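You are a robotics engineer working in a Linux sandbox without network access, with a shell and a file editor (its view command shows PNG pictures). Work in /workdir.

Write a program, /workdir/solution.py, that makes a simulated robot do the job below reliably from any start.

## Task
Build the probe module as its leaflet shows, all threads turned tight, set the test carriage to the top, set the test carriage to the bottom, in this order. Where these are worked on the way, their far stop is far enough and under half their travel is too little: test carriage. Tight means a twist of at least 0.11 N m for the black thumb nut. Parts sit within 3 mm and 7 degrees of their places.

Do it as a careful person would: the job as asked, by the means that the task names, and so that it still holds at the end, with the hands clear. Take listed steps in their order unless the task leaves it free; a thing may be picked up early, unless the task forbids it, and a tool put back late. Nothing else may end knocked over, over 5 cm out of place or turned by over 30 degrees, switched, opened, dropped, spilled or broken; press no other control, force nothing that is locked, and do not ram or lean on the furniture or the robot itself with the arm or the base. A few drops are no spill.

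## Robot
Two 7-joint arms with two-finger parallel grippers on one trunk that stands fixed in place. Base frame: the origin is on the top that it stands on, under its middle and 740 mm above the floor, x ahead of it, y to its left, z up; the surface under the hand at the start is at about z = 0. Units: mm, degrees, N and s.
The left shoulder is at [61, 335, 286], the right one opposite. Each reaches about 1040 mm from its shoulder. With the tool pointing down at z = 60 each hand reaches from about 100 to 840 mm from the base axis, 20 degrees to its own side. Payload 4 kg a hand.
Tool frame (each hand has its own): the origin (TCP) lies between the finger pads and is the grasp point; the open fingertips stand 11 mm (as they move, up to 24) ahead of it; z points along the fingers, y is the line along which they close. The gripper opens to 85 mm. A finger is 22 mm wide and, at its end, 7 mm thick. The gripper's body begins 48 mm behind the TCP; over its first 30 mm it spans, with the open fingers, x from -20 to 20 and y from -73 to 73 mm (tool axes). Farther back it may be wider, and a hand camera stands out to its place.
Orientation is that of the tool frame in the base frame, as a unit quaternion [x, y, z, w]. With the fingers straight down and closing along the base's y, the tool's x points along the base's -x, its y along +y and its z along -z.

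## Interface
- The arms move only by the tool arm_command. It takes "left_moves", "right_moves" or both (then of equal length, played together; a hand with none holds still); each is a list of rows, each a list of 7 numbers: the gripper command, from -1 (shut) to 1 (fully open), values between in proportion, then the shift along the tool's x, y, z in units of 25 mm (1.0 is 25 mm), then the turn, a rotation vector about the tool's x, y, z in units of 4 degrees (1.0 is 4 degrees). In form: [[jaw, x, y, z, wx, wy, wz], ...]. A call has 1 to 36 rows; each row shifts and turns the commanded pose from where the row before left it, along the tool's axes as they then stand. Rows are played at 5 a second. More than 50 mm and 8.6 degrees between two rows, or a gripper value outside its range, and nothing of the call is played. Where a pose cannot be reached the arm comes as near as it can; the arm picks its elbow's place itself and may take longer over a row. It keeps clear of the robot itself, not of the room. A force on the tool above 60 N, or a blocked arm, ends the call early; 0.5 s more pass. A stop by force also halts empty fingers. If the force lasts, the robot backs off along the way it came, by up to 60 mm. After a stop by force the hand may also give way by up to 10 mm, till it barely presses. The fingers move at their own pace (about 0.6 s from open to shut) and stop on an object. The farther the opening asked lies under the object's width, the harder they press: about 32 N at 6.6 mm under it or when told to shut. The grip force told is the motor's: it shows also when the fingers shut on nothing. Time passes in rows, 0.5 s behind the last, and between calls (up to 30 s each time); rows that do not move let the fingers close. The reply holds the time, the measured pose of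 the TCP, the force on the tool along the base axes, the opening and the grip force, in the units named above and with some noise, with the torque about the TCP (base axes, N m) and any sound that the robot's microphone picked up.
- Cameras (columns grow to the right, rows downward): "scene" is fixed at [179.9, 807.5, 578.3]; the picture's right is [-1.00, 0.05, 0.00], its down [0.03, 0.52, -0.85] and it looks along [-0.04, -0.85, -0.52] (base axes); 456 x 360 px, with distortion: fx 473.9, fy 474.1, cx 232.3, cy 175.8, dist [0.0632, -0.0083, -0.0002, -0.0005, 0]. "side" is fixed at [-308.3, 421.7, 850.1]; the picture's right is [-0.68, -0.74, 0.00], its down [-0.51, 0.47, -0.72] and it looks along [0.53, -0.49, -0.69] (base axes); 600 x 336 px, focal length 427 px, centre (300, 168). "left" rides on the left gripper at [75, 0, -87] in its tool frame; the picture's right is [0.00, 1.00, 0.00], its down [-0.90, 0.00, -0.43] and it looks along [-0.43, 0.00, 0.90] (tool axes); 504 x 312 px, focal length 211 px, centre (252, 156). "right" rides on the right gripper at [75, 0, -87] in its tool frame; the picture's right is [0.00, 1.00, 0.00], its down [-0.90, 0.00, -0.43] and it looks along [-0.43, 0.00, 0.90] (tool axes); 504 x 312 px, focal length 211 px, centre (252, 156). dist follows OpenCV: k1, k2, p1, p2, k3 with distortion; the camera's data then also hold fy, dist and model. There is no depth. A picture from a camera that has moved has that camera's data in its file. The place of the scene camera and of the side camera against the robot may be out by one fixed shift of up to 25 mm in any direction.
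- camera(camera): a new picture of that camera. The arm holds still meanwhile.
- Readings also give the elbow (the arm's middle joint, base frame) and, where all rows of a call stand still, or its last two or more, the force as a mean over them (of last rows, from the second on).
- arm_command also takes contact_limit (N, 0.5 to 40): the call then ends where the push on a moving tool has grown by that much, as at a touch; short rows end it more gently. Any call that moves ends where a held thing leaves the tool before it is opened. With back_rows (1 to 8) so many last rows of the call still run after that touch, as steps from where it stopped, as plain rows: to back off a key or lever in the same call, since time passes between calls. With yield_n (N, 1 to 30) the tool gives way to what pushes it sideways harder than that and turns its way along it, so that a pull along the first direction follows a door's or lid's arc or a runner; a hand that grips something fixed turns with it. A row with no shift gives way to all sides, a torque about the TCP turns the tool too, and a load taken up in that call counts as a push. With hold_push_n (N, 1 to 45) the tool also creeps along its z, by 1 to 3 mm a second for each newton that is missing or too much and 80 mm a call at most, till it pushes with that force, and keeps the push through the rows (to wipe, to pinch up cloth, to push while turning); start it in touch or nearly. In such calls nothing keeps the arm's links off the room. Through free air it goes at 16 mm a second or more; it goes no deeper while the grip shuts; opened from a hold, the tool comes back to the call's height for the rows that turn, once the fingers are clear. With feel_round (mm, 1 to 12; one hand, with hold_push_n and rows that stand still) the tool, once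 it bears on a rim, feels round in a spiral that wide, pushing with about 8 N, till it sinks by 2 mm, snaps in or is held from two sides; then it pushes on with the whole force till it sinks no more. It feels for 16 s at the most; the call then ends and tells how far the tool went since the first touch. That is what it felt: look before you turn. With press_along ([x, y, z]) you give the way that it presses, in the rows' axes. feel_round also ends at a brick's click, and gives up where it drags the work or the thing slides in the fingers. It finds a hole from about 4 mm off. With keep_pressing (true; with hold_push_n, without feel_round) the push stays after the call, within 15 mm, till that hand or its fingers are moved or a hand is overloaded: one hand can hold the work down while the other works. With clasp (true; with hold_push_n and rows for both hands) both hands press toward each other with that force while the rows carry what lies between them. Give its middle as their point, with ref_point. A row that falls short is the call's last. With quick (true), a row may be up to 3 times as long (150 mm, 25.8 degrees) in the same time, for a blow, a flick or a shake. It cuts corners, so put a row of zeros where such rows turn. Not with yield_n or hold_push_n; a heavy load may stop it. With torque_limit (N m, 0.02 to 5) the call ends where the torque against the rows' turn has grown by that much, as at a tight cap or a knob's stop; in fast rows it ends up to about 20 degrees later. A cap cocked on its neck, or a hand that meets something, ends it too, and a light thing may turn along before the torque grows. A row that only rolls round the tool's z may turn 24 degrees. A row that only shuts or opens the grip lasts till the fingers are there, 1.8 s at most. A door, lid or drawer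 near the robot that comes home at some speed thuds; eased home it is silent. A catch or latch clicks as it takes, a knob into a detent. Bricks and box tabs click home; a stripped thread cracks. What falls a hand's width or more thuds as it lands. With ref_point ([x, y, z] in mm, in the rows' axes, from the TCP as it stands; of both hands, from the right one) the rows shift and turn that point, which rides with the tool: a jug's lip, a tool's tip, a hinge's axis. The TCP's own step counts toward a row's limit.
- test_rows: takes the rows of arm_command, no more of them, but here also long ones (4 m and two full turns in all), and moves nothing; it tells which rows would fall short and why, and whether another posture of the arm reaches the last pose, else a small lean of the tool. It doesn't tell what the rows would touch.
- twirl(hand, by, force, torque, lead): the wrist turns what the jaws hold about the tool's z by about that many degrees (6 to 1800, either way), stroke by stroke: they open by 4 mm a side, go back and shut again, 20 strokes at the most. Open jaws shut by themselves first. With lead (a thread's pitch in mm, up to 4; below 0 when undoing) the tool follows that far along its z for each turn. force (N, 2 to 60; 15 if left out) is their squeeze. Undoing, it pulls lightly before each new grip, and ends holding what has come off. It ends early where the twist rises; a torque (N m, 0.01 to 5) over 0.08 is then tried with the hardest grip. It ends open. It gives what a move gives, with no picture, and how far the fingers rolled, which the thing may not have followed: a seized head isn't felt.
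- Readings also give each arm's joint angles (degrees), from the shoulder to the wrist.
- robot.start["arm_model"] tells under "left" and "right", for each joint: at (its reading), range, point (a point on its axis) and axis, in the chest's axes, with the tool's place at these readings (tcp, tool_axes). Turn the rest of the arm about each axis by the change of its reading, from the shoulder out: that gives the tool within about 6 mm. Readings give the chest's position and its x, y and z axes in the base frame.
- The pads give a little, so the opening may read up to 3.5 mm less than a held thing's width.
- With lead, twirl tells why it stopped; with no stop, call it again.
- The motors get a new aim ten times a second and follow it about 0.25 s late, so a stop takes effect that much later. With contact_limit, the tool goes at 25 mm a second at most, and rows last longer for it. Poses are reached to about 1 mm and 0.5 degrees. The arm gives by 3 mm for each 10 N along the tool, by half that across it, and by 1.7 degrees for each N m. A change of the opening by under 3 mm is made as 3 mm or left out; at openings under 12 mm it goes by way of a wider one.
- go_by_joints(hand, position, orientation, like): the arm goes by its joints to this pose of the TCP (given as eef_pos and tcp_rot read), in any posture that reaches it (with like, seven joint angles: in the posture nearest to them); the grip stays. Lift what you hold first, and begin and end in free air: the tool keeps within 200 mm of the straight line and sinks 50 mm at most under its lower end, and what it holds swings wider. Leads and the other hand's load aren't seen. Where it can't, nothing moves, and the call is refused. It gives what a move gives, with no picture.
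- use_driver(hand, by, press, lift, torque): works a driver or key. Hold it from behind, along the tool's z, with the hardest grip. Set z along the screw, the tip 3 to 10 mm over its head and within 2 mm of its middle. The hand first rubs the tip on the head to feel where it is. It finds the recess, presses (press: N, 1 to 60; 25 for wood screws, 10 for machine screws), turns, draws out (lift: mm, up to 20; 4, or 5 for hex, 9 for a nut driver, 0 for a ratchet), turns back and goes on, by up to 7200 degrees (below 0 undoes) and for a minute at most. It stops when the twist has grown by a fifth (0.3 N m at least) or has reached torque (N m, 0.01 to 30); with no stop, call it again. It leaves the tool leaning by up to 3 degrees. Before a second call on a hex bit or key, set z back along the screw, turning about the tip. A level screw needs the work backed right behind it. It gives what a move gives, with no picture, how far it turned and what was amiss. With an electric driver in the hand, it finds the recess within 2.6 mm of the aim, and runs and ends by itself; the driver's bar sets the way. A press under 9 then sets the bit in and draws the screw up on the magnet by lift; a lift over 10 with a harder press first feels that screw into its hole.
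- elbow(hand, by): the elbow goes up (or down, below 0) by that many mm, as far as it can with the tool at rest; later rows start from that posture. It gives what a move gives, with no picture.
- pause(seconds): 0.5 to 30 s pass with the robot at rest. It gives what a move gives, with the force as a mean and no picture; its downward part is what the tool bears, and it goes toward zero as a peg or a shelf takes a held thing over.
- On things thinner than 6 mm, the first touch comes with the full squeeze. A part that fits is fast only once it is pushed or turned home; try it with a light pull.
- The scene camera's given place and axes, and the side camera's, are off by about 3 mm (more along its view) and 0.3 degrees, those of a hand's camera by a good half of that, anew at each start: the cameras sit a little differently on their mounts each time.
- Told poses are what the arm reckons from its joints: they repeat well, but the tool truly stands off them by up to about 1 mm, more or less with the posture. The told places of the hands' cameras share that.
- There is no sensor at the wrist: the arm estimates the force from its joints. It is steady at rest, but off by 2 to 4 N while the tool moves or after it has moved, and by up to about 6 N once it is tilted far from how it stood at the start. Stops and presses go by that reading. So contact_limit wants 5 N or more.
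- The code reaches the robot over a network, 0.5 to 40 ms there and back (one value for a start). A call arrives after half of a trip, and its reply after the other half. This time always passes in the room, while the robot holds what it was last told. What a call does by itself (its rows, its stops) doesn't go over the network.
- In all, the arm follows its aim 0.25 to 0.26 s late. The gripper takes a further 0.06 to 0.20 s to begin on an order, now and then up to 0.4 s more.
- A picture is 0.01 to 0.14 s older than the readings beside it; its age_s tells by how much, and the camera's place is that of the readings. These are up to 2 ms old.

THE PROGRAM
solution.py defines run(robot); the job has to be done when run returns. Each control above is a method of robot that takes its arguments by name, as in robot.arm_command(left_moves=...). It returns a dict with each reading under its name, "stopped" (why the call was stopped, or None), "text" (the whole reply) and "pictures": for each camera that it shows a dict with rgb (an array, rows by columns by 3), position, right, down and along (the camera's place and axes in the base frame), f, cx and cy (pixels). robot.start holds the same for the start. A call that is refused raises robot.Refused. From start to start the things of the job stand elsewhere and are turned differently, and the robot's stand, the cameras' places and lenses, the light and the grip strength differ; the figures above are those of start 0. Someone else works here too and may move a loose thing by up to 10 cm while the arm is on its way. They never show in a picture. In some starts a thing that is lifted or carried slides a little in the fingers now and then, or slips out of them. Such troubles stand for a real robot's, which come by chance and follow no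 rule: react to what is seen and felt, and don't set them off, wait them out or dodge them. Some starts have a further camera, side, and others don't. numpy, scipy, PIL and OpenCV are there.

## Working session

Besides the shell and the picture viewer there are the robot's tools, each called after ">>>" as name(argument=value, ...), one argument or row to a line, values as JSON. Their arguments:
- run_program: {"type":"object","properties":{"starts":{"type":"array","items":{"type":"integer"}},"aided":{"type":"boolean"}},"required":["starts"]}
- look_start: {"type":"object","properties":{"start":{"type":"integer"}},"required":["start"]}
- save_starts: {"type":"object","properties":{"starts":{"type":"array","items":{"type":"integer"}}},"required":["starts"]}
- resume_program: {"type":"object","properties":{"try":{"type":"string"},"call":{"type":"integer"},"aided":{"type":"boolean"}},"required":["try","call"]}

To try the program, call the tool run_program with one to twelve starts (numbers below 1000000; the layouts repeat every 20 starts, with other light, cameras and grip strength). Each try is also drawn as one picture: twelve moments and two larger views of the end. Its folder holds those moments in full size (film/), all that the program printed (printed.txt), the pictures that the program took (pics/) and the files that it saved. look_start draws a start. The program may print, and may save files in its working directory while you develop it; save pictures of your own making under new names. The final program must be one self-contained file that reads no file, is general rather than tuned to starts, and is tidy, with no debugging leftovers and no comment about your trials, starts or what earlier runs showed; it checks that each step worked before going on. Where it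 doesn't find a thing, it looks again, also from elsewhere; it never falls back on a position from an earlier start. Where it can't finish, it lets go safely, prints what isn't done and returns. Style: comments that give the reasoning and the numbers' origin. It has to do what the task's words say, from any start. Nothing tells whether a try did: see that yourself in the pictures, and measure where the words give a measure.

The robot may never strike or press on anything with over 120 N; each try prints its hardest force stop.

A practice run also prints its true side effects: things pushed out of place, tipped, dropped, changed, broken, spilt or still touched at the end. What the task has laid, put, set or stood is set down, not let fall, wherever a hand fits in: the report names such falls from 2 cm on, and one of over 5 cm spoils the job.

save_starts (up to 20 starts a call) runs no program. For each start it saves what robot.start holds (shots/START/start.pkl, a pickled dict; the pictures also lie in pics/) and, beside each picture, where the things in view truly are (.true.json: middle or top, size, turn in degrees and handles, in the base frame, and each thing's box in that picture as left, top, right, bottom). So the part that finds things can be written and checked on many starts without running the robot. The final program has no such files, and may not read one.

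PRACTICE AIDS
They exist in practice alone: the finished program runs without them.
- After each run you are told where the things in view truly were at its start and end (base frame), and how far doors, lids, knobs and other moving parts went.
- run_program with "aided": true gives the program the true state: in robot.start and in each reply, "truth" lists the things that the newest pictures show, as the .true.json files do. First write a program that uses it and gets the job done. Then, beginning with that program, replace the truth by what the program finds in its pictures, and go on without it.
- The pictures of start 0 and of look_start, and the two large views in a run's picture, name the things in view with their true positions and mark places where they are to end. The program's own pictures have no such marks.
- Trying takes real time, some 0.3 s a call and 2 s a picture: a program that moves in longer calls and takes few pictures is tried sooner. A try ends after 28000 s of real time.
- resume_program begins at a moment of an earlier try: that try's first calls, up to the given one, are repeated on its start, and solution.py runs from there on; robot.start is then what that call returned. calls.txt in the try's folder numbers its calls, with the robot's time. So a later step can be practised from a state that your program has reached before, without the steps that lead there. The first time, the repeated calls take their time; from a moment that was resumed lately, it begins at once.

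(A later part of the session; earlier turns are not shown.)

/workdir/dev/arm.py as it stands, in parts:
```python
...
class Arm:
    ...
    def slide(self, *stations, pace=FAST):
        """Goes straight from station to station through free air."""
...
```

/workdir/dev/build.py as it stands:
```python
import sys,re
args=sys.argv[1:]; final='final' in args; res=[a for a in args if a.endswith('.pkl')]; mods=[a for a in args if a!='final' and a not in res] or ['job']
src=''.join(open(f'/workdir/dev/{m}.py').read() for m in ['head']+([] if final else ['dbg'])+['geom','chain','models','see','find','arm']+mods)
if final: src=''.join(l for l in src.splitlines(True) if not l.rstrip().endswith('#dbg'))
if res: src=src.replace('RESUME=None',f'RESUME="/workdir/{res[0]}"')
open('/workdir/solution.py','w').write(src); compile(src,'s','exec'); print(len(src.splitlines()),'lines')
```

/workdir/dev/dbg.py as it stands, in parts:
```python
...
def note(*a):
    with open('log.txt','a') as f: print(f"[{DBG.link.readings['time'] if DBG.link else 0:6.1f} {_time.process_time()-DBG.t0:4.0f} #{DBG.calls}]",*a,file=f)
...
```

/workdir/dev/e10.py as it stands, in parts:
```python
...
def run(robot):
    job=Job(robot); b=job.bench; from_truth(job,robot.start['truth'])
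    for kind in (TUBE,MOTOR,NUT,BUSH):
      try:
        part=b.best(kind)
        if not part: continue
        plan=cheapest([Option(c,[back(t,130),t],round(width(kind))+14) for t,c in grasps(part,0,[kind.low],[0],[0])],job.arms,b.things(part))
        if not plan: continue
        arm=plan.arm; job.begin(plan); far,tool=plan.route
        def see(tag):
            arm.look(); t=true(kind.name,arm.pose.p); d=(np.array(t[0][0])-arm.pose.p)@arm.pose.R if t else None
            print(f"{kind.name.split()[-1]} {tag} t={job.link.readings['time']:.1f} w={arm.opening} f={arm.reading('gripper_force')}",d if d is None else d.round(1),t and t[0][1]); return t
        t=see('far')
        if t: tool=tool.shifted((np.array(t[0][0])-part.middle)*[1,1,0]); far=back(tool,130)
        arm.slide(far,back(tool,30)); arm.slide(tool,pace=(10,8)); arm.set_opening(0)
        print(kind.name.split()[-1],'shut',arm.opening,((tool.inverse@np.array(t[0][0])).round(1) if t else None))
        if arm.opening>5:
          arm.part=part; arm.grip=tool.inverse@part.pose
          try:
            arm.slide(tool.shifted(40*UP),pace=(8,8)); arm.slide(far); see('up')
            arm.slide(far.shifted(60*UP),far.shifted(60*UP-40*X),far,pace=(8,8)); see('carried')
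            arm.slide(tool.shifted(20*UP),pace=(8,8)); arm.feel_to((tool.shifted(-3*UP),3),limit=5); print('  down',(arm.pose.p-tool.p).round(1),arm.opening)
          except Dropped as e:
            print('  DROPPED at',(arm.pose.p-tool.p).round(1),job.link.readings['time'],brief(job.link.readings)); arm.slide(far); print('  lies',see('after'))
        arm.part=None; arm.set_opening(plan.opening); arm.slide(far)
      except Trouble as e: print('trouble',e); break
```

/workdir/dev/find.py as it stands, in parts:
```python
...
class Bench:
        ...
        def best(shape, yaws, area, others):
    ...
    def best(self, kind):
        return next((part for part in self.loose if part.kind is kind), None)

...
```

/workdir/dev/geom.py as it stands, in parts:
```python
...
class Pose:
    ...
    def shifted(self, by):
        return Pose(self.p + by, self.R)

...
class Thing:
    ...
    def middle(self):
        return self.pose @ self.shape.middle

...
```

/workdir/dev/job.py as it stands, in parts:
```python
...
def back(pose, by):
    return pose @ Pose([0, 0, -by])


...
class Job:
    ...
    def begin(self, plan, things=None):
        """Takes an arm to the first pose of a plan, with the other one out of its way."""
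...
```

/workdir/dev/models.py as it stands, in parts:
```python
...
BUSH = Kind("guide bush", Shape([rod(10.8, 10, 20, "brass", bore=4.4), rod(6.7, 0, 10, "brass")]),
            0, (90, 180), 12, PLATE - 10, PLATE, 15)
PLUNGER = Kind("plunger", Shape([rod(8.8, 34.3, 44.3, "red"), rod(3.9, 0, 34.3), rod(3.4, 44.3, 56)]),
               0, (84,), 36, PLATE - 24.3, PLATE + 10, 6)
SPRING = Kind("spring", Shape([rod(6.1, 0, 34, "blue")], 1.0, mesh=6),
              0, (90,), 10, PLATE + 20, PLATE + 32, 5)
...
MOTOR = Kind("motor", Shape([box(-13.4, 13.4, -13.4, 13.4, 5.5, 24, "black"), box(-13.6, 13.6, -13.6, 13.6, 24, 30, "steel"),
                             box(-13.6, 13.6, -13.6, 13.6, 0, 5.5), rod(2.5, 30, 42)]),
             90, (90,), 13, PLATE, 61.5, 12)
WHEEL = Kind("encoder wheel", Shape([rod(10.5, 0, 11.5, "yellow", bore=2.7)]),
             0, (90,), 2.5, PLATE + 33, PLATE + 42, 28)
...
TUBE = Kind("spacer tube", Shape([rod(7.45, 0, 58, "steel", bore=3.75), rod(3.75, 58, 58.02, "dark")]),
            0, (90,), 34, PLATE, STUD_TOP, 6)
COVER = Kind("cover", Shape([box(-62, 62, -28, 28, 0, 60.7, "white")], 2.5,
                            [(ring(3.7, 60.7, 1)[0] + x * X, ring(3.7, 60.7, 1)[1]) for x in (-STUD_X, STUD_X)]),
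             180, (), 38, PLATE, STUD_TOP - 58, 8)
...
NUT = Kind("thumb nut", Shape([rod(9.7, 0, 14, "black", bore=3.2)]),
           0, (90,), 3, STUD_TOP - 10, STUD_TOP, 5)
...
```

>>> run_program(
  starts=[42,43,44,46,47,48,49,50,51,52,53,54],
  aided=true,
)

```text
start 42: the program ran to its end; ended at 5 s after 3 calls; force stops 0; side effects: none; picture: runs/031_start42/film.png
truly, at the start (base frame, mm): brass guide bush middle [384.0, 149.0, 10.0], turned -132.0 degrees; red probe plunger middle [281.0, -59.0, 28.0], turned 57.0 degrees; blue coil spring middle [196.0, 52.0, 17.0], turned -17.0 degrees; green sensor board middle [226.0, 201.0, 20.0], turned -108.0 degrees; small square motor middle [215.0, -34.0, 21.0], turned -106.0 degrees; spacer tube middle [41.0, -217.0, 29.0], turned 134.0 degrees; spacer tube middle [286.0, -107.0, 29.0], turned 178.0 degrees; white module cover middle [224.0, -238.0, 30.0], turned -32.0 degrees; yellow encoder wheel middle [131.0, -4.0, 6.0], turned -171.0 degrees; black thumb nut middle [326.0, -111.0, 7.0], turned -139.0 degrees; black thumb nut middle [203.0, -119.0, 7.0], turned 2.0 degrees; test carriage middle [315.0, 3.0, 63.0], slid to 0.0 (shut 0.0, open 150.0); probe module leaflet middle [509.0, -263.0, 133.0], turned -96.0 degrees; purple motor driver middle [305.0, 305.0, 13.0], turned -90.0 degrees; wooden parts holder middle [185.0, 214.0, 12.0], turned -108.0 degrees; yellow fuse module middle [235.0, 305.0, 14.0], turned -90.0 degrees
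truly, at the end (base frame, mm): brass guide bush middle [384.0, 149.0, 10.0], turned -132.0 degrees; red probe plunger middle [281.0, -59.0, 28.0], turned 57.0 degrees; blue coil spring middle [196.0, 52.0, 17.0], turned -17.0 degrees; green sensor board middle [226.0, 201.0, 20.0], turned -108.0 degrees; small square motor middle [215.0, -34.0, 21.0], turned -106.0 degrees; spacer tube middle [41.0, -217.0, 29.0], turned 134.0 degrees; spacer tube middle [286.0, -107.0, 29.0], turned 178.0 degrees; white module cover middle [224.0, -238.0, 30.0], turned -32.0 degrees; yellow encoder wheel middle [131.0, -4.0, 6.0], turned -171.0 degrees; black thumb nut middle [326.0, -111.0, 7.0], turned -139.0 degrees; black thumb nut middle [203.0, -119.0, 7.0], turned 2.0 degrees; test carriage middle [315.0, 3.0, 63.0], slid to 0.0 (shut 0.0, open 150.0); purple motor driver middle [305.0, 305.0, 13.0], turned -90.0 degrees; wooden parts holder middle [185.0, 214.0, 12.0], turned -108.0 degrees; yellow fuse module middle [235.0, 305.0, 14.0], turned -90.0 degrees
truly, parts that move: test carriage slides from 0 (shut) to 150 (open) mm: 0 at the start, 0 to 0 on the way, 0 at the end
trouble go_by_joints was refused: it found no way there; nothing moved

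start 43: the program ran to its end; ended at 116 s after 66 calls; force stops 0; side effects: none; picture: runs/031_start43/film.png
truly, at the start (base frame, mm): brass guide bush middle [186.0, -92.0, 10.0], turned -36.0 degrees; red probe plunger middle [485.0, 178.0, 28.0], turned -114.0 degrees; blue coil spring middle [184.0, 121.0, 17.0], turned -141.0 degrees; green sensor board middle [358.0, 55.0, 20.0], turned -120.0 degrees; small square motor middle [389.0, -124.0, 21.0], turned -58.0 degrees; spacer tube middle [385.0, -256.0, 29.0], turned 150.0 degrees; spacer tube middle [449.0, -136.0, 29.0], turned -46.0 degrees; white module cover middle [280.0, -243.0, 30.0], turned 85.0 degrees; yellow encoder wheel middle [319.0, -353.0, 6.0], turned -88.0 degrees; black thumb nut middle [461.0, -188.0, 7.0], turned 107.0 degrees; black thumb nut middle [281.0, -38.0, 7.0], turned -116.0 degrees; test carriage middle [415.0, 3.0, 63.0], slid to 0.0 (shut 0.0, open 150.0); wooden parts holder middle [320.0, 77.0, 12.0], turned -120.0 degrees; probe module leaflet middle [626.0, -267.0, 133.0], turned -90.0 degrees; yellow fuse module middle [335.0, 305.0, 14.0], turned -90.0 degrees; purple motor driver middle [405.0, 305.0, 13.0], turned -90.0 degrees
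truly, at the end (base frame, mm): brass guide bush middle [186.0, -92.0, 10.0], turned -36.0 degrees; red probe plunger middle [485.0, 178.0, 28.0], turned -114.0 degrees; blue coil spring middle [184.0, 121.0, 17.0], turned -141.0 degrees; green sensor board middle [358.0, 55.0, 20.0], turned -120.0 degrees; small square motor middle [388.0, -124.0, 21.0], turned -58.0 degrees; spacer tube middle [416.0, -275.0, 8.0], turned -119.0 degrees; spacer tube middle [449.0, -136.0, 29.0], turned -46.0 degrees; white module cover middle [280.0, -243.0, 30.0], turned 85.0 degrees; yellow encoder wheel middle [319.0, -353.0, 6.0], turned -88.0 degrees; black thumb nut middle [460.0, -188.0, 7.0], turned 107.0 degrees; black thumb nut middle [281.0, -38.0, 7.0], turned -116.0 degrees; test carriage middle [415.0, 3.0, 63.0], slid to 0.0 (shut 0.0, open 150.0); wooden parts holder middle [320.0, 77.0, 12.0], turned -120.0 degrees
truly, parts that move: test carriage slides from 0 (shut) to 150 (open) mm: 0 at the start, 0 to 0 on the way, 0 at the end
tube far t=20.7 w=29.5 f=0.1 [  0.3   0.1 159.7] 0
tube shut 14.9 [ 0.   0.  29.5]
tube up t=28.3 w=14.9 f=40.9 [ 0.3  0.2 29.8] 0
  DROPPED at [ -0.9   0.2 187.1] 33.6 heard: thud | stopped in row 8 (left hand): the held thing left the tool; the commanded pose is now the measured one
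tube after t=34.7 w=0.0 f=32.9 [-36.   -1.4 179.8] 90
  lies [([416.0, -275.0, 8.0], 90, -119.0, None)]
motor far t=43.9 w=40.8 f=0.0 [  0.2   0.1 146. ] 0
motor shut 28.1 [ 0.  0. 16.]
motor up t=51.1 w=28.1 f=40.7 [ 0.4  0.4 15.9] 0
motor carried t=56.6 w=28.1 f=40.8 [ 0.4  0.5 15.7] 0
  down [-0.3  0.2  0. ] 28.1
nut far t=69.1 w=33.1 f=0.0 [  0.2   0.1 150.5] 0
nut shut 19.9 [ 0.   0.  20.4]
nut up t=76.2 w=19.9 f=41.0 [ 0.4  0.3 20.1] 1
nut carried t=81.8 w=19.9 f=40.9 [ 0.   0.  20.4] 1
  down [ 0.  -0.2  0. ] 19.9
bush far t=95.2 w=35.5 f=0.0 [ -0.5  -0.  156.8] 0
bush shut 21.1 [ 0.   0.  26.3]
bush up t=102.1 w=21.1 f=41.0 [ 0.3  0.2 25.7] 0
bush carried t=107.7 w=21.1 f=40.9 [-0.1 -0.1 25.9] 0
  down [0.2 0.  0.1] 21.1

start 44: the program ran to its end; ended at 103 s after 63 calls; force stops 0; side effects: none; picture: runs/031_start44/film.png
truly, at the start (base frame, mm): brass guide bush middle [180.0, -82.0, 10.0], turned 43.0 degrees; red probe plunger middle [345.0, 105.0, 28.0], turned 58.0 degrees; blue coil spring middle [441.0, -137.0, 17.0], turned 126.0 degrees; green sensor board middle [369.0, 226.0, 20.0], turned -105.0 degrees; small square motor middle [284.0, -253.0, 21.0], turned 1.0 degrees; spacer tube middle [235.0, -245.0, 29.0], turned -131.0 degrees; spacer tube middle [154.0, -39.0, 29.0], turned -121.0 degrees; white module cover middle [350.0, -34.0, 30.0], turned 118.0 degrees; yellow encoder wheel middle [448.0, -236.0, 6.0], turned -14.0 degrees; black thumb nut middle [345.0, -174.0, 7.0], turned -72.0 degrees; black thumb nut middle [325.0, -282.0, 7.0], turned 92.0 degrees; test carriage middle [415.0, 53.0, 63.0], slid to 0.0 (shut 0.0, open 150.0); probe module leaflet middle [626.0, -217.0, 133.0], turned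 -90.0 degrees; wooden parts holder middle [327.0, 237.0, 12.0], turned -105.0 degrees
truly, at the end (base frame, mm): brass guide bush middle [180.0, -82.0, 10.0], turned 43.0 degrees; red probe plunger middle [345.0, 105.0, 28.0], turned 58.0 degrees; blue coil spring middle [441.0, -137.0, 17.0], turned 126.0 degrees; green sensor board middle [369.0, 226.0, 20.0], turned -105.0 degrees; small square motor middle [284.0, -254.0, 21.0], turned 1.0 degrees; spacer tube middle [235.0, -245.0, 29.0], turned -131.0 degrees; spacer tube middle [154.0, -39.0, 29.0], turned -121.0 degrees; white module cover middle [350.0, -34.0, 30.0], turned 118.0 degrees; yellow encoder wheel middle [448.0, -236.0, 6.0], turned -14.0 degrees; black thumb nut middle [345.0, -175.0, 7.0], turned -72.0 degrees; black thumb nut middle [325.0, -282.0, 7.0], turned 92.0 degrees; test carriage middle [415.0, 53.0, 63.0], slid to 0.0 (shut 0.0, open 150.0); wooden parts holder middle [327.0, 237.0, 12.0], turned -105.0 degrees
truly, parts that move: test carriage slides from 0 (shut) to 150 (open) mm: 0 at the start, 0 to 0 on the way, 0 at the end
tube far t=8.7 w=29.1 f=0.2 [ -0.5  -0.3 159.5] 0
tube shut 14.4 [ 0.   0.  29.5]
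tube up t=16.2 w=14.4 f=32.6 [-0.4  0.2 29. ] 0
tube carried t=21.8 w=14.4 f=32.4 [-0.9 -0.3 29.6] 0
  down [-0.3 -0.4 -0.1] 14.4
motor far t=32.7 w=40.8 f=0.0 [ -0.1  -0.3 145.9] 0
motor shut 28.1 [ 0.  0. 16.]
motor up t=40.3 w=28.1 f=32.8 [-0.1  0.3 16.6] 0
motor carried t=45.8 w=28.1 f=32.7 [ 0.2  0.3 16.7] 0
  down [ 0.  -0.6  0.4] 28.1
nut far t=56.9 w=33.2 f=0.0 [  0.4   0.  150.5] 0
nut shut 19.2 [ 0.   0.  20.4]
nut up t=64.1 w=19.2 f=32.9 [-0.3 -0.  20. ] 0
nut carried t=69.6 w=19.2 f=32.7 [-0.1 -0.4 20.6] 0
  down [ 0.3 -0.8  0. ] 19.2
bush far t=81.1 w=36.4 f=0.2 [ -0.3   0.1 156.5] 0
bush shut 21.2 [ 0.   0.  26.3]
bush up t=88.7 w=21.2 f=32.8 [-0.2  0.  26.5] 0
bush carried t=94.3 w=21.2 f=32.3 [-0.1 -0.4 26.2] 0
  down [-0.1  0.6  0.2] 21.2

start 46: the program ran to its end; ended at 107 s after 63 calls; force stops 0; side effects: none; picture: runs/031_start46/film.png
truly, at the start (base frame, mm): brass guide bush middle [408.0, 150.0, 10.0], turned -77.0 degrees; red probe plunger middle [156.0, -9.0, 28.0], turned -141.0 degrees; blue coil spring middle [279.0, 156.0, 17.0], turned -43.0 degrees; green sensor board middle [304.0, 86.0, 20.0], turned -88.0 degrees; small square motor middle [238.0, -141.0, 21.0], turned 115.0 degrees; spacer tube middle [333.0, -268.0, 29.0], turned 176.0 degrees; spacer tube middle [192.0, -62.0, 29.0], turned 163.0 degrees; white module cover middle [239.0, -314.0, 30.0], turned 11.0 degrees; yellow encoder wheel middle [276.0, -58.0, 6.0], turned 102.0 degrees; black thumb nut middle [287.0, -139.0, 7.0], turned -46.0 degrees; black thumb nut middle [75.0, -141.0, 7.0], turned -141.0 degrees; test carriage middle [365.0, 3.0, 63.0], slid to 0.0 (shut 0.0, open 150.0); probe module leaflet middle [541.0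, -247.0, 133.0], turned -100.0 degrees; wooden parts holder middle [260.0, 84.0, 12.0], turned -88.0 degrees; purple motor driver middle [355.0, 305.0, 13.0], turned -90.0 degrees; yellow fuse module middle [285.0, 305.0, 14.0], turned -90.0 degrees
truly, at the end (base frame, mm): brass guide bush middle [409.0, 151.0, 10.0], turned -77.0 degrees; red probe plunger middle [156.0, -9.0, 28.0], turned -141.0 degrees; blue coil spring middle [279.0, 156.0, 17.0], turned -43.0 degrees; green sensor board middle [304.0, 86.0, 20.0], turned -88.0 degrees; small square motor middle [239.0, -142.0, 21.0], turned 115.0 degrees; spacer tube middle [333.0, -269.0, 29.0], turned 176.0 degrees; spacer tube middle [192.0, -62.0, 29.0], turned 163.0 degrees; white module cover middle [239.0, -314.0, 30.0], turned 11.0 degrees; yellow encoder wheel middle [276.0, -58.0, 6.0], turned 102.0 degrees; black thumb nut middle [288.0, -140.0, 7.0], turned -46.0 degrees; black thumb nut middle [75.0, -141.0, 7.0], turned -141.0 degrees; test carriage middle [365.0, 3.0, 63.0], slid to 0.0 (shut 0.0, open 150.0); purple motor driver middle [355.0, 305.0, 13.0], turned -90.0 degrees; wooden parts holder middle [260.0, 84.0, 12.0], turned -88.0 degrees; yellow fuse module middle [285.0, 305.0, 14.0], turned -90.0 degrees; purple motor driver middle [355.0, 370.0, 13.0], turned -90.0 degrees
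truly, parts that move: test carriage slides from 0 (shut) to 150 (open) mm: 0 at the start, 0 to 0 on the way, 0 at the end
tube far t=8.9 w=28.9 f=0.1 [  0.2   0.5 159.5] 0
tube shut 14.3 [ 0.   0.  29.5]
tube up t=16.6 w=14.3 f=26.8 [ 0.5 -0.7 29.1] 0
tube carried t=22.2 w=14.3 f=26.9 [ 0.7 -1.2 29.5] 0
  down [ 0.1 -0.3  0.2] 14.3
motor far t=35.0 w=40.8 f=0.0 [  0.3  -0.2 145.8] 0
motor shut 28.1 [ 0.  0. 16.]
motor up t=42.7 w=28.1 f=26.5 [-0.5 -1.5 15.6] 0
motor carried t=48.3 w=28.1 f=27.0 [-0.7 -1.1 15.2] 0
  down [ 0.8 -0.5 -0.4] 28.1
nut far t=59.1 w=33.3 f=0.1 [  0.3   0.3 150.5] 0
nut shut 19.2 [ 0.   0.  20.4]
nut up t=66.4 w=19.2 f=26.3 [-0.4 -1.2 20.8] 1
nut carried t=72.0 w=19.2 f=26.8 [-0.3 -1.  20.6] 1
  down [ 0.2 -0.2  0. ] 19.2
bush far t=84.9 w=36.9 f=0.2 [ -0.2  -0.2 156.3] 0
bush shut 22.1 [ 0.   0.  26.3]
bush up t=92.5 w=22.1 f=26.9 [-0.6 -0.7 26. ] 1
bush carried t=98.0 w=22.1 f=26.6 [-0.4 -1.4 25.9] 1
  down [-0.5  0.8  0. ] 22.1

start 47: the program ran to its end; ended at 109 s after 64 calls; force stops 0; side effects: none; picture: runs/031_start47/film.png
truly, at the start (base frame, mm): brass guide bush middle [194.0, -27.0, 10.0], turned 31.0 degrees; red probe plunger middle [352.0, 10.0, 28.0], turned -158.0 degrees; blue coil spring middle [340.0, -80.0, 17.0], turned -26.0 degrees; green sensor board middle [389.0, 157.0, 20.0], turned -89.0 degrees; small square motor middle [299.0, -262.0, 21.0], turned -30.0 degrees; spacer tube middle [375.0, -358.0, 29.0], turned 145.0 degrees; spacer tube middle [260.0, -16.0, 29.0], turned -172.0 degrees; white module cover middle [183.0, -183.0, 30.0], turned -154.0 degrees; yellow encoder wheel middle [418.0, -47.0, 6.0], turned 67.0 degrees; black thumb nut middle [328.0, -120.0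, 7.0], turned 119.0 degrees; black thumb nut middle [287.0, -83.0, 7.0], turned -92.0 degrees; test carriage middle [415.0, 53.0, 63.0], slid to 0.0 (shut 0.0, open 150.0); wooden parts holder middle [345.0, 156.0, 12.0], turned -89.0 degrees; probe module leaflet middle [597.0, -200.0, 133.0], turned -99.0 degrees; purple motor driver middle [405.0, 355.0, 13.0], turned -90.0 degrees; yellow fuse module middle [335.0, 355.0, 14.0], turned -90.0 degrees
truly, at the end (base frame, mm): brass guide bush middle [195.0, -26.0, 10.0], turned 31.0 degrees; red probe plunger middle [352.0, 10.0, 28.0], turned -158.0 degrees; blue coil spring middle [340.0, -80.0, 17.0], turned -26.0 degrees; green sensor board middle [389.0, 157.0, 20.0], turned -89.0 degrees; small square motor middle [300.0, -262.0, 21.0], turned -30.0 degrees; spacer tube middle [376.0, -358.0, 29.0], turned 145.0 degrees; spacer tube middle [260.0, -16.0, 29.0], turned -172.0 degrees; white module cover middle [183.0, -183.0, 30.0], turned -154.0 degrees; yellow encoder wheel middle [418.0, -47.0, 6.0], turned 67.0 degrees; black thumb nut middle [328.0, -120.0, 7.0], turned 119.0 degrees; black thumb nut middle [287.0, -83.0, 7.0], turned -92.0 degrees; test carriage middle [415.0, 53.0, 63.0], slid to 0.0 (shut 0.0, open 150.0); wooden parts holder middle [345.0, 156.0, 12.0], turned -89.0 degrees; white safety link middle [265.0, 355.0, 14.0], turned -90.0 degrees; yellow fuse module middle [335.0, 355.0, 14.0], turned -90.0 degrees; probe module leaflet middle [597.0, -200.0, 133.0], turned -99.0 degrees
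truly, parts that move: test carriage slides from 0 (shut) to 150 (open) mm: 0 at the start, 0 to 0 on the way, 0 at the end
tube far t=8.0 w=29.6 f=0.1 [ -0.3   0.4 159.6] 0
tube shut 14.3 [ 0.   0.  29.5]
tube up t=15.6 w=14.3 f=36.6 [-0.2 -0.1 29.5] 0
tube carried t=21.1 w=14.3 f=37.2 [-0.2 -0.2 29.2] 0
  down [ 0.6 -0.1  0.2] 14.3
motor far t=39.0 w=40.8 f=0.1 [  0.1   0.1 145.8] 0
motor shut 28.1 [ 0.  0. 16.]
motor up t=46.5 w=28.1 f=36.8 [-0.9  0.5 15. ] 0
motor carried t=52.0 w=28.1 f=37.1 [-0.5  0.3 15.5] 0
  down [ 0.6 -0.2 -0.3] 28.1
nut far t=64.0 w=33.3 f=0.0 [  0.5   0.5 150.4] 0
nut shut 19.2 [ 0.   0.  20.4]
nut up t=71.2 w=19.2 f=37.2 [-0.2  0.5 20. ] 0
nut carried t=76.7 w=19.2 f=37.0 [-0.3  0.1 19.9] 0
  down [ 0.  -0.2 -0.2] 19.2
bush far t=87.9 w=36.4 f=0.1 [  0.4  -0.3 156.1] 0
bush shut 21.3 [ 0.   0.  26.3]
bush up t=94.7 w=21.3 f=36.4 [-0.3  0.2 26.5] 1
bush carried t=100.2 w=21.3 f=37.0 [ 0.   0.4 26.3] 1
  down [0.3 0.4 0.3] 21.3

start 48: the program ran to its end; ended at 111 s after 65 calls; force stops 0; side effects: none; picture: runs/031_start48/film.png
truly, at the start (base frame, mm): brass guide bush middle [172.0, 154.0, 10.0], turned 176.0 degrees; red probe plunger middle [516.0, 96.0, 28.0], turned -96.0 degrees; blue coil spring middle [305.0, 46.0, 17.0], turned 162.0 degrees; green sensor board middle [382.0, 120.0, 20.0], turned -83.0 degrees; small square motor middle [239.0, 22.0, 21.0], turned -49.0 degrees; spacer tube middle [324.0, -173.0, 29.0], turned 9.0 degrees; spacer tube middle [156.0, -38.0, 29.0], turned -38.0 degrees; white module cover middle [322.0, -298.0, 30.0], turned -119.0 degrees; yellow encoder wheel middle [454.0, 173.0, 6.0], turned 62.0 degrees; black thumb nut middle [255.0, -149.0, 7.0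], turned -159.0 degrees; black thumb nut middle [442.0, -98.0, 7.0], turned -169.0 degrees; test carriage middle [415.0, 3.0, 63.0], slid to 0.0 (shut 0.0, open 150.0); purple motor driver middle [405.0, 305.0, 13.0], turned -90.0 degrees; yellow fuse module middle [335.0, 305.0, 14.0], turned -90.0 degrees; wooden parts holder middle [339.0, 115.0, 12.0], turned -83.0 degrees; purple motor driver middle [405.0, 370.0, 13.0], turned -90.0 degrees
truly, at the end (base frame, mm): brass guide bush middle [172.0, 154.0, 10.0], turned 176.0 degrees; red probe plunger middle [516.0, 96.0, 28.0], turned -96.0 degrees; blue coil spring middle [305.0, 46.0, 17.0], turned 162.0 degrees; green sensor board middle [382.0, 120.0, 20.0], turned -83.0 degrees; small square motor middle [239.0, 22.0, 21.0], turned -49.0 degrees; spacer tube middle [325.0, -174.0, 29.0], turned 9.0 degrees; spacer tube middle [156.0, -38.0, 29.0], turned -38.0 degrees; white module cover middle [322.0, -298.0, 30.0], turned -119.0 degrees; yellow encoder wheel middle [454.0, 173.0, 6.0], turned 62.0 degrees; black thumb nut middle [254.0, -149.0, 7.0], turned -159.0 degrees; black thumb nut middle [442.0, -98.0, 7.0], turned -169.0 degrees; test carriage middle [415.0, 3.0, 63.0], slid to 0.0 (shut 0.0, open 150.0); wooden parts holder middle [339.0, 115.0, 12.0], turned -83.0 degrees; white safety link middle [265.0, 305.0, 14.0], turned -90.0 degrees; yellow fuse module middle [335.0, 305.0, 14.0], turned -90.0 degrees; grey terminal block middle [265.0, 370.0, 13.0], turned -90.0 degrees
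truly, parts that move: test carriage slides from 0 (shut) to 150 (open) mm: 0 at the start, 0 to 0 on the way, 0 at the end
tube far t=7.6 w=28.8 f=0.1 [ -0.5   0.5 159.3] 0
tube shut 14.8 [ 0.   0.  29.5]
tube up t=15.2 w=14.8 f=22.6 [-0.7 -0.8 29.5] 0
tube carried t=20.7 w=14.8 f=22.6 [-0.2 -0.2 28.9] 0
  down [ 0.3 -0.5 -0.4] 14.8
motor far t=33.0 w=41.2 f=0.1 [ -0.    0.1 146.1] 0
motor shut 28.0 [ 0.  0. 16.]
motor up t=40.5 w=28.0 f=23.1 [-0.  -0.3 16.3] 0
motor carried t=46.1 w=28.0 f=22.4 [ 0.3 -0.4 16. ] 0
  down [-0.2  0.   0.3] 28.0
nut far t=57.5 w=33.6 f=0.1 [  0.7   0.6 150. ] 0
nut shut 20.0 [ 0.   0.  20.4]
nut up t=65.1 w=20.0 f=23.0 [ 0.4  0.  20.9] 0
nut carried t=70.6 w=20.0 f=22.9 [ 1.   0.5 20.4] 0
  down [-0.7  0.   0.2] 20.0
bush far t=90.5 w=36.4 f=0.1 [ -0.1  -0.  156.2] 0
bush shut 22.0 [ 0.   0.  26.3]
bush up t=97.7 w=22.0 f=22.7 [-0.1  0.4 26.8] 0
bush carried t=103.2 w=22.0 f=22.8 [-0.2  0.3 26.4] 0
  down [-0.2 -0.1 -0.1] 22.0

start 49: the program ran to its end; ended at 110 s after 67 calls; force stops 0; side effects: none; picture: runs/031_start49/film.png
truly, at the start (base frame, mm): brass guide bush middle [308.0, -257.0, 10.0], turned 102.0 degrees; red probe plunger middle [280.0, 101.0, 28.0], turned 70.0 degrees; blue coil spring middle [200.0, 122.0, 17.0], turned -152.0 degrees; green sensor board middle [346.0, 176.0, 20.0], turned -88.0 degrees; small square motor middle [95.0, 144.0, 21.0], turned 65.0 degrees; spacer tube middle [242.0, 29.0, 29.0], turned 5.0 degrees; spacer tube middle [346.0, 11.0, 29.0], turned -25.0 degrees; white module cover middle [382.0, -107.0, 30.0], turned -37.0 degrees; yellow encoder wheel middle [300.0, -310.0, 6.0], turned 108.0 degrees; black thumb nut middle [427.0, -243.0, 7.0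], turned 174.0 degrees; black thumb nut middle [172.0, -132.0, 7.0], turned 85.0 degrees; test carriage middle [415.0, 53.0, 63.0], slid to 0.0 (shut 0.0, open 150.0); wooden parts holder middle [302.0, 174.0, 12.0], turned -88.0 degrees; purple motor driver middle [405.0, 355.0, 13.0], turned -90.0 degrees; probe module leaflet middle [601.0, -197.0, 133.0], turned -97.0 degrees; yellow fuse module middle [335.0, 355.0, 14.0], turned -90.0 degrees
truly, at the end (base frame, mm): brass guide bush middle [305.0, -277.0, 11.0], turned 170.0 degrees; red probe plunger middle [280.0, 101.0, 28.0], turned 70.0 degrees; blue coil spring middle [200.0, 122.0, 17.0], turned -152.0 degrees; green sensor board middle [346.0, 176.0, 20.0], turned -88.0 degrees; small square motor middle [95.0, 144.0, 21.0], turned 65.0 degrees; spacer tube middle [242.0, 29.0, 29.0], turned 5.0 degrees; spacer tube middle [346.0, 11.0, 29.0], turned -25.0 degrees; white module cover middle [382.0, -107.0, 30.0], turned -37.0 degrees; yellow encoder wheel middle [300.0, -310.0, 6.0], turned 108.0 degrees; black thumb nut middle [427.0, -243.0, 7.0], turned 174.0 degrees; black thumb nut middle [172.0, -132.0, 7.0], turned 85.0 degrees; test carriage middle [415.0, 53.0, 63.0], slid to 0.0 (shut 0.0, open 150.0); probe module leaflet middle [601.0, -197.0, 133.0], turned -97.0 degrees
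truly, parts that move: test carriage slides from 0 (shut) to 150 (open) mm: 0 at the start, 0 to 0 on the way, 0 at the end
tube far t=6.9 w=28.9 f=0.0 [ -0.2  -0.2 159.1] 0
tube shut 14.8 [ 0.   0.  29.5]
tube up t=14.2 w=14.8 f=37.4 [ 0.1 -0.7 29.7] 0
tube carried t=19.7 w=14.8 f=38.0 [-0.4 -0.3 29.2] 0
  down [-0.1  0.1  0.1] 14.8
motor far t=37.3 w=41.7 f=0.0 [ -0.   -0.5 145.9] 0
motor shut 28.1 [ 0.  0. 16.]
motor up t=44.6 w=28.1 f=37.1 [ 0.2 -0.4 15.8] 0
motor carried t=50.1 w=28.1 f=38.3 [-0.3 -0.1 15.8] 0
  down [ 0.1  0.3 -0.1] 28.1
nut far t=63.6 w=33.1 f=0.0 [  0.   -0.4 150.2] 0
nut shut 19.9 [ 0.   0.  20.4]
nut up t=70.8 w=19.9 f=38.0 [ 0.3  0.1 21. ] 1
nut carried t=76.3 w=19.9 f=38.0 [ 0.1 -0.3 20.3] 0
  down [-0.1  0.4  0.4] 19.9
bush far t=92.9 w=35.5 f=0.1 [  0.6   0.2 156.1] 0
bush shut 21.8 [ 0.   0.  26.3]
bush up t=100.3 w=21.8 f=37.6 [-0.  -0.2 26.6] 0
bush carried t=105.8 w=21.8 f=37.5 [ 0.7 -0.5 26.3] 0
  DROPPED at [  0.   -0.4 102.7] 106.9 heard: thud | stopped in row 4 (left hand): the held thing left the tool; the commanded pose is now the measured one
bush after t=107.8 w=0.0 f=30.4 [ -3.1 -19.7 155.2] 90
  lies [([305.0, -277.0, 11.0], 90, 170.0, None)]

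start 50: the program ran to its end; ended at 119 s after 66 calls; force stops 0; side effects: none; picture: runs/031_start50/film.png
truly, at the start (base frame, mm): brass guide bush middle [462.0, 151.0, 10.0], turned -166.0 degrees; red probe plunger middle [214.0, 277.0, 28.0], turned -95.0 degrees; blue coil spring middle [201.0, 78.0, 17.0], turned 51.0 degrees; green sensor board middle [396.0, 179.0, 20.0], turned -98.0 degrees; small square motor middle [319.0, -117.0, 21.0], turned -122.0 degrees; spacer tube middle [364.0, -199.0, 29.0], turned 146.0 degrees; spacer tube middle [336.0, -61.0, 29.0], turned 146.0 degrees; white module cover middle [126.0, -148.0, 30.0], turned 60.0 degrees; yellow encoder wheel middle [304.0, 118.0, 6.0], turned -125.0 degrees; black thumb nut middle [465.0, -62.0, 7.0], turned -174.0 degrees; black thumb nut middle [285.0, -243.0, 7.0], turned -43.0 degrees; test carriage middle [415.0, 53.0, 63.0], slid to 0.0 (shut 0.0, open 150.0); probe module leaflet middle [630.0, -222.0, 133.0], turned -90.0 degrees; wooden parts holder middle [353.0, 185.0, 12.0], turned -98.0 degrees; purple motor driver middle [405.0, 355.0, 13.0], turned -90.0 degrees; yellow fuse module middle [335.0, 355.0, 14.0], turned -90.0 degrees
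truly, at the end (base frame, mm): brass guide bush middle [462.0, 151.0, 10.0], turned -166.0 degrees; red probe plunger middle [214.0, 277.0, 28.0], turned -95.0 degrees; blue coil spring middle [201.0, 78.0, 17.0], turned 51.0 degrees; green sensor board middle [396.0, 179.0, 20.0], turned -98.0 degrees; small square motor middle [319.0, -117.0, 21.0], turned -122.0 degrees; spacer tube middle [364.0, -200.0, 29.0], turned 146.0 degrees; spacer tube middle [336.0, -61.0, 29.0], turned 146.0 degrees; white module cover middle [126.0, -148.0, 30.0], turned 60.0 degrees; yellow encoder wheel middle [304.0, 118.0, 6.0], turned -125.0 degrees; black thumb nut middle [466.0, -61.0, 7.0], turned -174.0 degrees; black thumb nut middle [285.0, -243.0, 7.0], turned -43.0 degrees; test carriage middle [415.0, 53.0, 63.0], slid to 0.0 (shut 0.0, open 150.0); wooden parts holder middle [353.0, 185.0, 12.0], turned -98.0 degrees; purple motor driver middle [405.0, 355.0, 13.0], turned -90.0 degrees; yellow fuse module middle [335.0, 355.0, 14.0], turned -90.0 degrees; purple motor driver middle [405.0, 420.0, 13.0], turned -90.0 degrees
truly, parts that move: test carriage slides from 0 (shut) to 150 (open) mm: 0 at the start, 0 to 0 on the way, 0 at the end
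tube far t=7.1 w=29.2 f=0.0 [ -0.2   0.6 158.9] 0
tube shut 14.8 [ 0.   0.  29.5]
tube up t=14.8 w=14.8 f=42.7 [-1.  -0.2 29.2] 0
tube carried t=20.4 w=14.8 f=43.0 [-0.6 -0.7 28.7] 0
  down [-0.4 -0.2 -0.2] 14.8
motor far t=36.1 w=40.9 f=0.0 [  0.2  -0.  146.2] 0
motor shut 28.1 [ 0.  0. 16.]
motor up t=44.1 w=28.1 f=42.8 [-0.   0.2 16.6] 0
motor carried t=49.7 w=28.1 f=43.0 [ 0.2  0.5 16.1] 0
  down [-0.7 -0.5  0.1] 28.1
nut far t=62.3 w=33.1 f=0.0 [  0.1   0.6 150. ] 0
nut shut 20.0 [ 0.   0.  20.4]
nut up t=69.7 w=20.0 f=42.7 [ 0.5 -0.1 19.9] 1
nut carried t=75.3 w=20.0 f=42.8 [ 0.3  0.4 20.7] 1
  down [0.7 0.7 0.1] 20.0
bush far t=97.4 w=35.6 f=0.2 [ -0.4   0.6 155.7] 0
bush shut 22.0 [ 0.   0.  26.3]
bush up t=105.0 w=22.0 f=42.9 [-0.9  0.8 26.7] 0
bush carried t=110.5 w=22.0 f=42.6 [-0.2  0.4 26.4] 0
  down [0.8 0.5 0.4] 22.0

start 51: the program ran to its end; ended at 101 s after 63 calls; force stops 0; side effects: none; picture: runs/031_start51/film.png
truly, at the start (base frame, mm): brass guide bush middle [283.0, -69.0, 10.0], turned -114.0 degrees; red probe plunger middle [101.0, 9.0, 28.0], turned 6.0 degrees; blue coil spring middle [153.0, 47.0, 17.0], turned -73.0 degrees; green sensor board middle [327.0, 262.0, 20.0], turned -94.0 degrees; small square motor middle [310.0, -259.0, 21.0], turned -84.0 degrees; spacer tube middle [253.0, 209.0, 29.0], turned 160.0 degrees; spacer tube middle [295.0, -115.0, 29.0], turned 141.0 degrees; white module cover middle [409.0, 198.0, 30.0], turned -151.0 degrees; yellow encoder wheel middle [125.0, 216.0, 6.0], turned -152.0 degrees; black thumb nut middle [175.0, -37.0, 7.0], turned -154.0 degrees; black thumb nut middle [358.0, -47.0, 7.0], turned -15.0 degrees; test carriage middle [365.0, 53.0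, 63.0], slid to 0.0 (shut 0.0, open 150.0); probe module leaflet middle [544.0, -188.0, 133.0], turned -101.0 degrees; wooden parts holder middle [283.0, 266.0, 12.0], turned -94.0 degrees; purple motor driver middle [355.0, 355.0, 13.0], turned -90.0 degrees; yellow fuse module middle [285.0, 355.0, 14.0], turned -90.0 degrees
truly, at the end (base frame, mm): brass guide bush middle [283.0, -69.0, 10.0], turned -114.0 degrees; red probe plunger middle [101.0, 9.0, 28.0], turned 6.0 degrees; blue coil spring middle [153.0, 47.0, 17.0], turned -73.0 degrees; green sensor board middle [327.0, 262.0, 20.0], turned -94.0 degrees; small square motor middle [309.0, -260.0, 21.0], turned -85.0 degrees; spacer tube middle [252.0, 209.0, 29.0], turned 160.0 degrees; spacer tube middle [295.0, -115.0, 29.0], turned 141.0 degrees; white module cover middle [409.0, 198.0, 30.0], turned -151.0 degrees; yellow encoder wheel middle [125.0, 216.0, 6.0], turned -152.0 degrees; black thumb nut middle [175.0, -38.0, 7.0], turned -154.0 degrees; black thumb nut middle [358.0, -47.0, 7.0], turned -15.0 degrees; test carriage middle [365.0, 53.0, 63.0], slid to 0.0 (shut 0.0, open 150.0); probe module leaflet middle [544.0, -188.0, 133.0], turned -101.0 degrees; wooden parts holder middle [283.0, 266.0, 12.0], turned -94.0 degrees
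truly, parts that move: test carriage slides from 0 (shut) to 150 (open) mm: 0 at the start, 0 to 0 on the way, 0 at the end
tube far t=8.2 w=28.9 f=0.0 [  0.3  -0.3 159.6] 0
tube shut 14.8 [ 0.   0.  29.5]
tube up t=15.2 w=14.8 f=40.4 [-0.1  0.3 30.2] 0
tube carried t=20.8 w=14.8 f=40.4 [ 0.6  0.9 29.8] 0
  down [0.1 0.3 0.3] 14.8
motor far t=40.0 w=40.9 f=0.0 [  0.3   0.1 146.3] 0
motor shut 27.9 [ 0.  0. 16.]
  DROPPED at [-0.2  0.  35.9] 45.6 stopped in row 6 (left hand): the held thing left the tool; the commanded pose is now the measured one
motor after t=47.0 w=0.0 f=27.0 [  1.5  -1.1 146.7] 0
  lies [([309.0, -260.0, 21.0], 0, -85.0, None)]
nut far t=54.7 w=32.9 f=0.0 [ -0.7  -0.  150.2] 0
nut shut 19.2 [ 0.   0.  20.4]
nut up t=61.9 w=19.2 f=40.8 [-0.1  0.2 19.8] 0
nut carried t=67.5 w=19.2 f=40.6 [-0.  -0.3 20.2] 0
  down [ 0.1 -0.4 -0.4] 19.2
bush far t=79.9 w=36.5 f=0.1 [ -0.3   0.2 155.8] 0
bush shut 21.3 [ 0.   0.  26.3]
bush up t=87.4 w=21.3 f=41.3 [-0.1  0.3 26.7] 0
bush carried t=92.9 w=21.3 f=41.0 [-0.1 -0.1 26.2] 0
  down [-0.1 -0.2  0.1] 21.3

start 52: the program ran to its end; ended at 54 s after 27 calls; force stops 0; side effects: none; picture: runs/031_start52/film.png
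truly, at the start (base frame, mm): brass guide bush middle [259.0, -47.0, 10.0], turned -135.0 degrees; red probe plunger middle [202.0, 37.0, 28.0], turned 136.0 degrees; blue coil spring middle [460.0, -106.0, 17.0], turned 50.0 degrees; green sensor board middle [332.0, 229.0, 20.0], turned -114.0 degrees; small square motor middle [276.0, -265.0, 21.0], turned -118.0 degrees; spacer tube middle [224.0, -365.0, 29.0], turned -152.0 degrees; spacer tube middle [382.0, -240.0, 29.0], turned 126.0 degrees; white module cover middle [172.0, 163.0, 30.0], turned -166.0 degrees; yellow encoder wheel middle [286.0, -93.0, 6.0], turned 10.0 degrees; black thumb nut middle [335.0, 39.0, 7.0], turned -60.0 degrees; black thumb nut middle [290.0, -187.0, 7.0], turned 98.0 degrees; test carriage middle [415.0, 53.0, 63.0], slid to 0.0 (shut 0.0, open 150.0); probe module leaflet middle [621.0, -162.0, 133.0], turned -95.0 degrees
truly, at the end (base frame, mm): brass guide bush middle [327.0, -52.0, 10.0], turned -135.0 degrees; red probe plunger middle [202.0, 37.0, 28.0], turned 136.0 degrees; blue coil spring middle [460.0, -106.0, 17.0], turned 50.0 degrees; green sensor board middle [332.0, 229.0, 20.0], turned -114.0 degrees; small square motor middle [276.0, -265.0, 21.0], turned -118.0 degrees; spacer tube middle [224.0, -365.0, 29.0], turned -152.0 degrees; spacer tube middle [382.0, -240.0, 29.0], turned 126.0 degrees; white module cover middle [172.0, 163.0, 30.0], turned -166.0 degrees; yellow encoder wheel middle [286.0, -93.0, 6.0], turned 10.0 degrees; black thumb nut middle [335.0, 39.0, 7.0], turned -60.0 degrees; black thumb nut middle [290.0, -187.0, 7.0], turned 98.0 degrees; test carriage middle [415.0, 53.0, 63.0], slid to 0.0 (shut 0.0, open 150.0);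 wooden parts holder middle [292.0, 247.0, 12.0], turned -114.0 degrees; probe module leaflet middle [621.0, -162.0, 133.0], turned -95.0 degrees; white safety link middle [265.0, 355.0, 14.0], turned -90.0 degrees; yellow fuse module middle [335.0, 355.0, 14.0], turned -90.0 degrees
truly, parts that move: test carriage slides from 0 (shut) to 150 (open) mm: 0 at the start, 0 to 0 on the way, 0 at the end
motor far t=21.1 w=40.7 f=0.1 [  0.9  -0.4 146.1] 0
motor shut 28.1 [ 0.  0. 16.]
motor up t=28.4 w=28.1 f=38.8 [-0.9  0.1 15.7] 0
motor carried t=33.9 w=28.1 f=39.2 [-1.1  0.  15.6] 0
  down [-0.3  0.1  0. ] 28.1
bush far t=46.6 w=36.4 f=0.1 [ -0.8   0.5 156. ] 0
bush shut 0.0 [ 0.   0.  26.3]

start 53: the program ran to its end; ended at 97 s after 53 calls; force stops 0; side effects: none; picture: runs/031_start53/film.png
truly, at the start (base frame, mm): brass guide bush middle [230.0, 157.0, 10.0], turned 105.0 degrees; red probe plunger middle [181.0, -29.0, 28.0], turned 95.0 degrees; blue coil spring middle [346.0, -20.0, 17.0], turned -176.0 degrees; green sensor board middle [241.0, 72.0, 20.0], turned -71.0 degrees; small square motor middle [276.0, -74.0, 21.0], turned -151.0 degrees; spacer tube middle [111.0, -254.0, 29.0], turned 27.0 degrees; spacer tube middle [303.0, -147.0, 29.0], turned 6.0 degrees; white module cover middle [329.0, -250.0, 30.0], turned 19.0 degrees; yellow encoder wheel middle [295.0, 53.0, 6.0], turned -125.0 degrees; black thumb nut middle [352.0, -96.0, 7.0], turned 146.0 degrees; black thumb nut middle [228.0, -67.0, 7.0], turned -67.0 degrees; test carriage middle [365.0, 3.0, 63.0], slid to 0.0 (shut 0.0, open 150.0); probe module leaflet middle [554.0, -236.0, 133.0], turned -100.0 degrees; purple motor driver middle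 [355.0, 305.0, 13.0], turned -90.0 degrees; purple motor driver middle [355.0, 370.0, 13.0], turned -90.0 degrees; wooden parts holder middle [199.0, 58.0, 12.0], turned -71.0 degrees
truly, at the end (base frame, mm): brass guide bush middle [231.0, 158.0, 10.0], turned 105.0 degrees; red probe plunger middle [181.0, -29.0, 28.0], turned 95.0 degrees; blue coil spring middle [346.0, -20.0, 17.0], turned -176.0 degrees; green sensor board middle [241.0, 72.0, 20.0], turned -71.0 degrees; small square motor middle [276.0, -74.0, 21.0], turned -151.0 degrees; spacer tube middle [111.0, -254.0, 29.0], turned 27.0 degrees; spacer tube middle [303.0, -147.0, 29.0], turned 6.0 degrees; white module cover middle [329.0, -250.0, 30.0], turned 19.0 degrees; yellow encoder wheel middle [295.0, 53.0, 6.0], turned -125.0 degrees; black thumb nut middle [352.0, -97.0, 7.0], turned 146.0 degrees; black thumb nut middle [228.0, -67.0, 7.0], turned -67.0 degrees; test carriage middle [365.0, 3.0, 63.0], slid to 0.0 (shut 0.0, open 150.0); wooden parts holder middle [199.0, 58.0, 12.0], turned -71.0 degrees; white safety link middle [215.0, 305.0, 14.0], turned -90.0 degrees; yellow fuse module middle [285.0, 305.0, 14.0], turned -90.0 degrees; purple motor driver middle [355.0, 305.0, 13.0], turned -90.0 degrees
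truly, parts that move: test carriage slides from 0 (shut) to 150 (open) mm: 0 at the start, 0 to 0 on the way, 0 at the end
motor far t=14.6 w=40.7 f=0.2 [  0.    0.4 145.9] 0
motor shut 27.9 [ 0.  0. 16.]
motor up t=21.7 w=27.9 f=30.3 [ 0.1 -0.2 15.4] 0
motor carried t=27.3 w=27.9 f=29.7 [ 0.8 -0.4 16.2] 0
  down [-0.2 -0.2 -0.2] 27.9
nut far t=40.3 w=33.2 f=0.1 [  0.3  -0.  150.5] 0
nut shut 19.1 [ 0.   0.  20.4]
nut up t=47.7 w=19.1 f=29.9 [-0.  -0.4 19.8] 1
nut carried t=53.2 w=19.1 f=30.0 [ 0.5 -0.1 17.7] 0
  down [ 0.2 -0.4 -2.8] 19.1
bush far t=76.3 w=36.3 f=0.0 [ -0.2  -0.6 156.5] 0
bush shut 22.0 [ 0.   0.  26.3]
bush up t=83.7 w=22.0 f=29.4 [-0.4  0.8 25.8] 0
bush carried t=89.2 w=22.0 f=29.6 [-0.4 -0.1 26.5] 0
  down [0.7 0.3 0. ] 22.0

start 54: the program ran to its end; ended at 100 s after 62 calls; force stops 0; side effects: none; picture: runs/031_start54/film.png
truly, at the start (base frame, mm): brass guide bush middle [165.0, 125.0, 10.0], turned 118.0 degrees; red probe plunger middle [358.0, 238.0, 28.0], turned 65.0 degrees; blue coil spring middle [510.0, 171.0, 17.0], turned 13.0 degrees; green sensor board middle [313.0, 165.0, 20.0], turned -101.0 degrees; small square motor middle [242.0, -26.0, 21.0], turned 20.0 degrees; spacer tube middle [500.0, -185.0, 29.0], turned -155.0 degrees; spacer tube middle [436.0, -58.0, 29.0], turned 126.0 degrees; white module cover middle [180.0, -149.0, 30.0], turned -54.0 degrees; yellow encoder wheel middle [407.0, -318.0, 6.0], turned -146.0 degrees; black thumb nut middle [193.0, 39.0, 7.0], turned -93.0 degrees; black thumb nut middle [358.0, -39.0, 7.0], turned 126.0 degrees; test carriage middle [415.0, 53.0, 63.0], slid to 0.0 (shut 0.0, open 150.0); probe module leaflet middle [633.0, -200.0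, 133.0], turned -88.0 degrees; wooden parts holder middle [269.0, 174.0, 12.0], turned -101.0 degrees; purple motor driver middle [405.0, 355.0, 13.0], turned -90.0 degrees; yellow fuse module middle [335.0, 355.0, 14.0], turned -90.0 degrees
truly, at the end (base frame, mm): brass guide bush middle [165.0, 125.0, 10.0], turned 118.0 degrees; red probe plunger middle [358.0, 238.0, 28.0], turned 65.0 degrees; blue coil spring middle [510.0, 171.0, 17.0], turned 13.0 degrees; green sensor board middle [313.0, 165.0, 20.0], turned -101.0 degrees; small square motor middle [242.0, -26.0, 21.0], turned 20.0 degrees; spacer tube middle [500.0, -186.0, 29.0], turned -155.0 degrees; spacer tube middle [436.0, -58.0, 29.0], turned 126.0 degrees; white module cover middle [180.0, -149.0, 30.0], turned -54.0 degrees; yellow encoder wheel middle [407.0, -318.0, 6.0], turned -146.0 degrees; black thumb nut middle [194.0, 40.0, 7.0], turned -94.0 degrees; black thumb nut middle [358.0, -39.0, 7.0], turned 126.0 degrees; test carriage middle [415.0, 53.0, 63.0], slid to 0.0 (shut 0.0, open 150.0); wooden parts holder middle [269.0, 174.0, 12.0], turned -101.0 degrees; white safety link middle [265.0, 355.0, 14.0], turned -90.0 degrees; yellow fuse module middle [335.0, 355.0, 14.0], turned -90.0 degrees; grey terminal block middle [265.0, 420.0, 13.0], turned -90.0 degrees
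truly, parts that move: test carriage slides from 0 (shut) to 150 (open) mm: 0 at the start, 0 to 0 on the way, 0 at the end
tube far t=7.7 w=28.8 f=0.1 [ -0.2  -0.3 159.9] 0
tube shut 14.8 [ 0.   0.  29.5]
tube up t=14.6 w=14.8 f=36.5 [ 0.1  0.3 29.8] 0
tube carried t=20.1 w=14.8 f=36.8 [-0.6 -0.3 29.8] 0
  down [-0.1 -0.8  0. ] 14.8
motor far t=32.2 w=40.8 f=0.1 [ -0.4   0.2 146.3] 0
motor shut 28.0 [ 0.  0. 16.]
motor up t=39.4 w=28.0 f=36.7 [ 0.3  0.6 16.5] 0
motor carried t=44.9 w=28.0 f=36.3 [ 0.1 -0.3 16.2] 0
  down [ 0.3 -0.2  0.6] 28.0
nut far t=55.5 w=33.2 f=0.0 [ -0.7   0.4 150.5] 0
nut shut 20.0 [ 0.   0.  20.4]
nut up t=62.6 w=20.0 f=37.0 [-0.3  0.1 19.6] 1
nut carried t=68.1 w=20.0 f=36.6 [-0.5  0.4 20.3] 1
  down [ 0.7  0.3 -0.1] 20.0
bush far t=78.8 w=35.6 f=0.1 [  0.    0.3 155.9] 0
bush shut 21.2 [ 0.   0.  26.3]
bush up t=86.1 w=21.2 f=36.6 [-0.5  0.5 26.7] 0
bush carried t=91.6 w=21.2 f=36.1 [-0.4  0.4 26.6] 0
  down [-0.2 -0.6  0.6] 21.2
```

```bash
cd /workdir; cat runs/031_start42/log.txt; cat runs/031_start42/calls.txt | cut -c1-300; python - <<'E'
s=open('dev/e10.py').read()
s=s.replace("for kind in (TUBE,MOTOR,NUT,BUSH):\n      try:\n        part=b.best(kind)\n        if not part: continue","""parts=[p for k in (MOTOR,NUT,BUSH,WHEEL,TUBE,SPRING,COVER,PLUNGER) for p in b.sightings if p.kind is k and p.middle[0]>120]; n=0; gone=[]
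    for part in parts*3:
      try:
        kind=part.kind
        if part in gone or n>13: continue""")
s=s.replace("arm=plan.arm; job.begin(plan)","n+=1; arm=plan.arm; job.begin(plan)")
s=s.replace("print(f\"{kind","note(f\"{kind").replace("print(kind.name.split()[-1],'shut'","note(kind.name.split()[-1],'shut'").replace("print('  ","note('  ")
s=s.replace("t=see('far')\n        if t: tool=tool.shifted((np.array(t[0][0])-part.middle)*[1,1,0]); far=back(tool,130)","t=[[part.middle]]")
s=s.replace("arm.slide(far); see('up')","arm.slide(far)").replace("except Dropped as e:","except Dropped as e:\n            gone.append(part)")
s=s.replace("print('trouble',e); break","note('trouble',e)")
open('dev/e11.py','w').write(s)
E
python dev/build.py job e11
```

```text
[   4.9    0 #2]   REFUSED go_by_joints it found no way there; nothing moved
1 3.4 s go_by_joints
2 4.9 s arm_command
2188 lines
```

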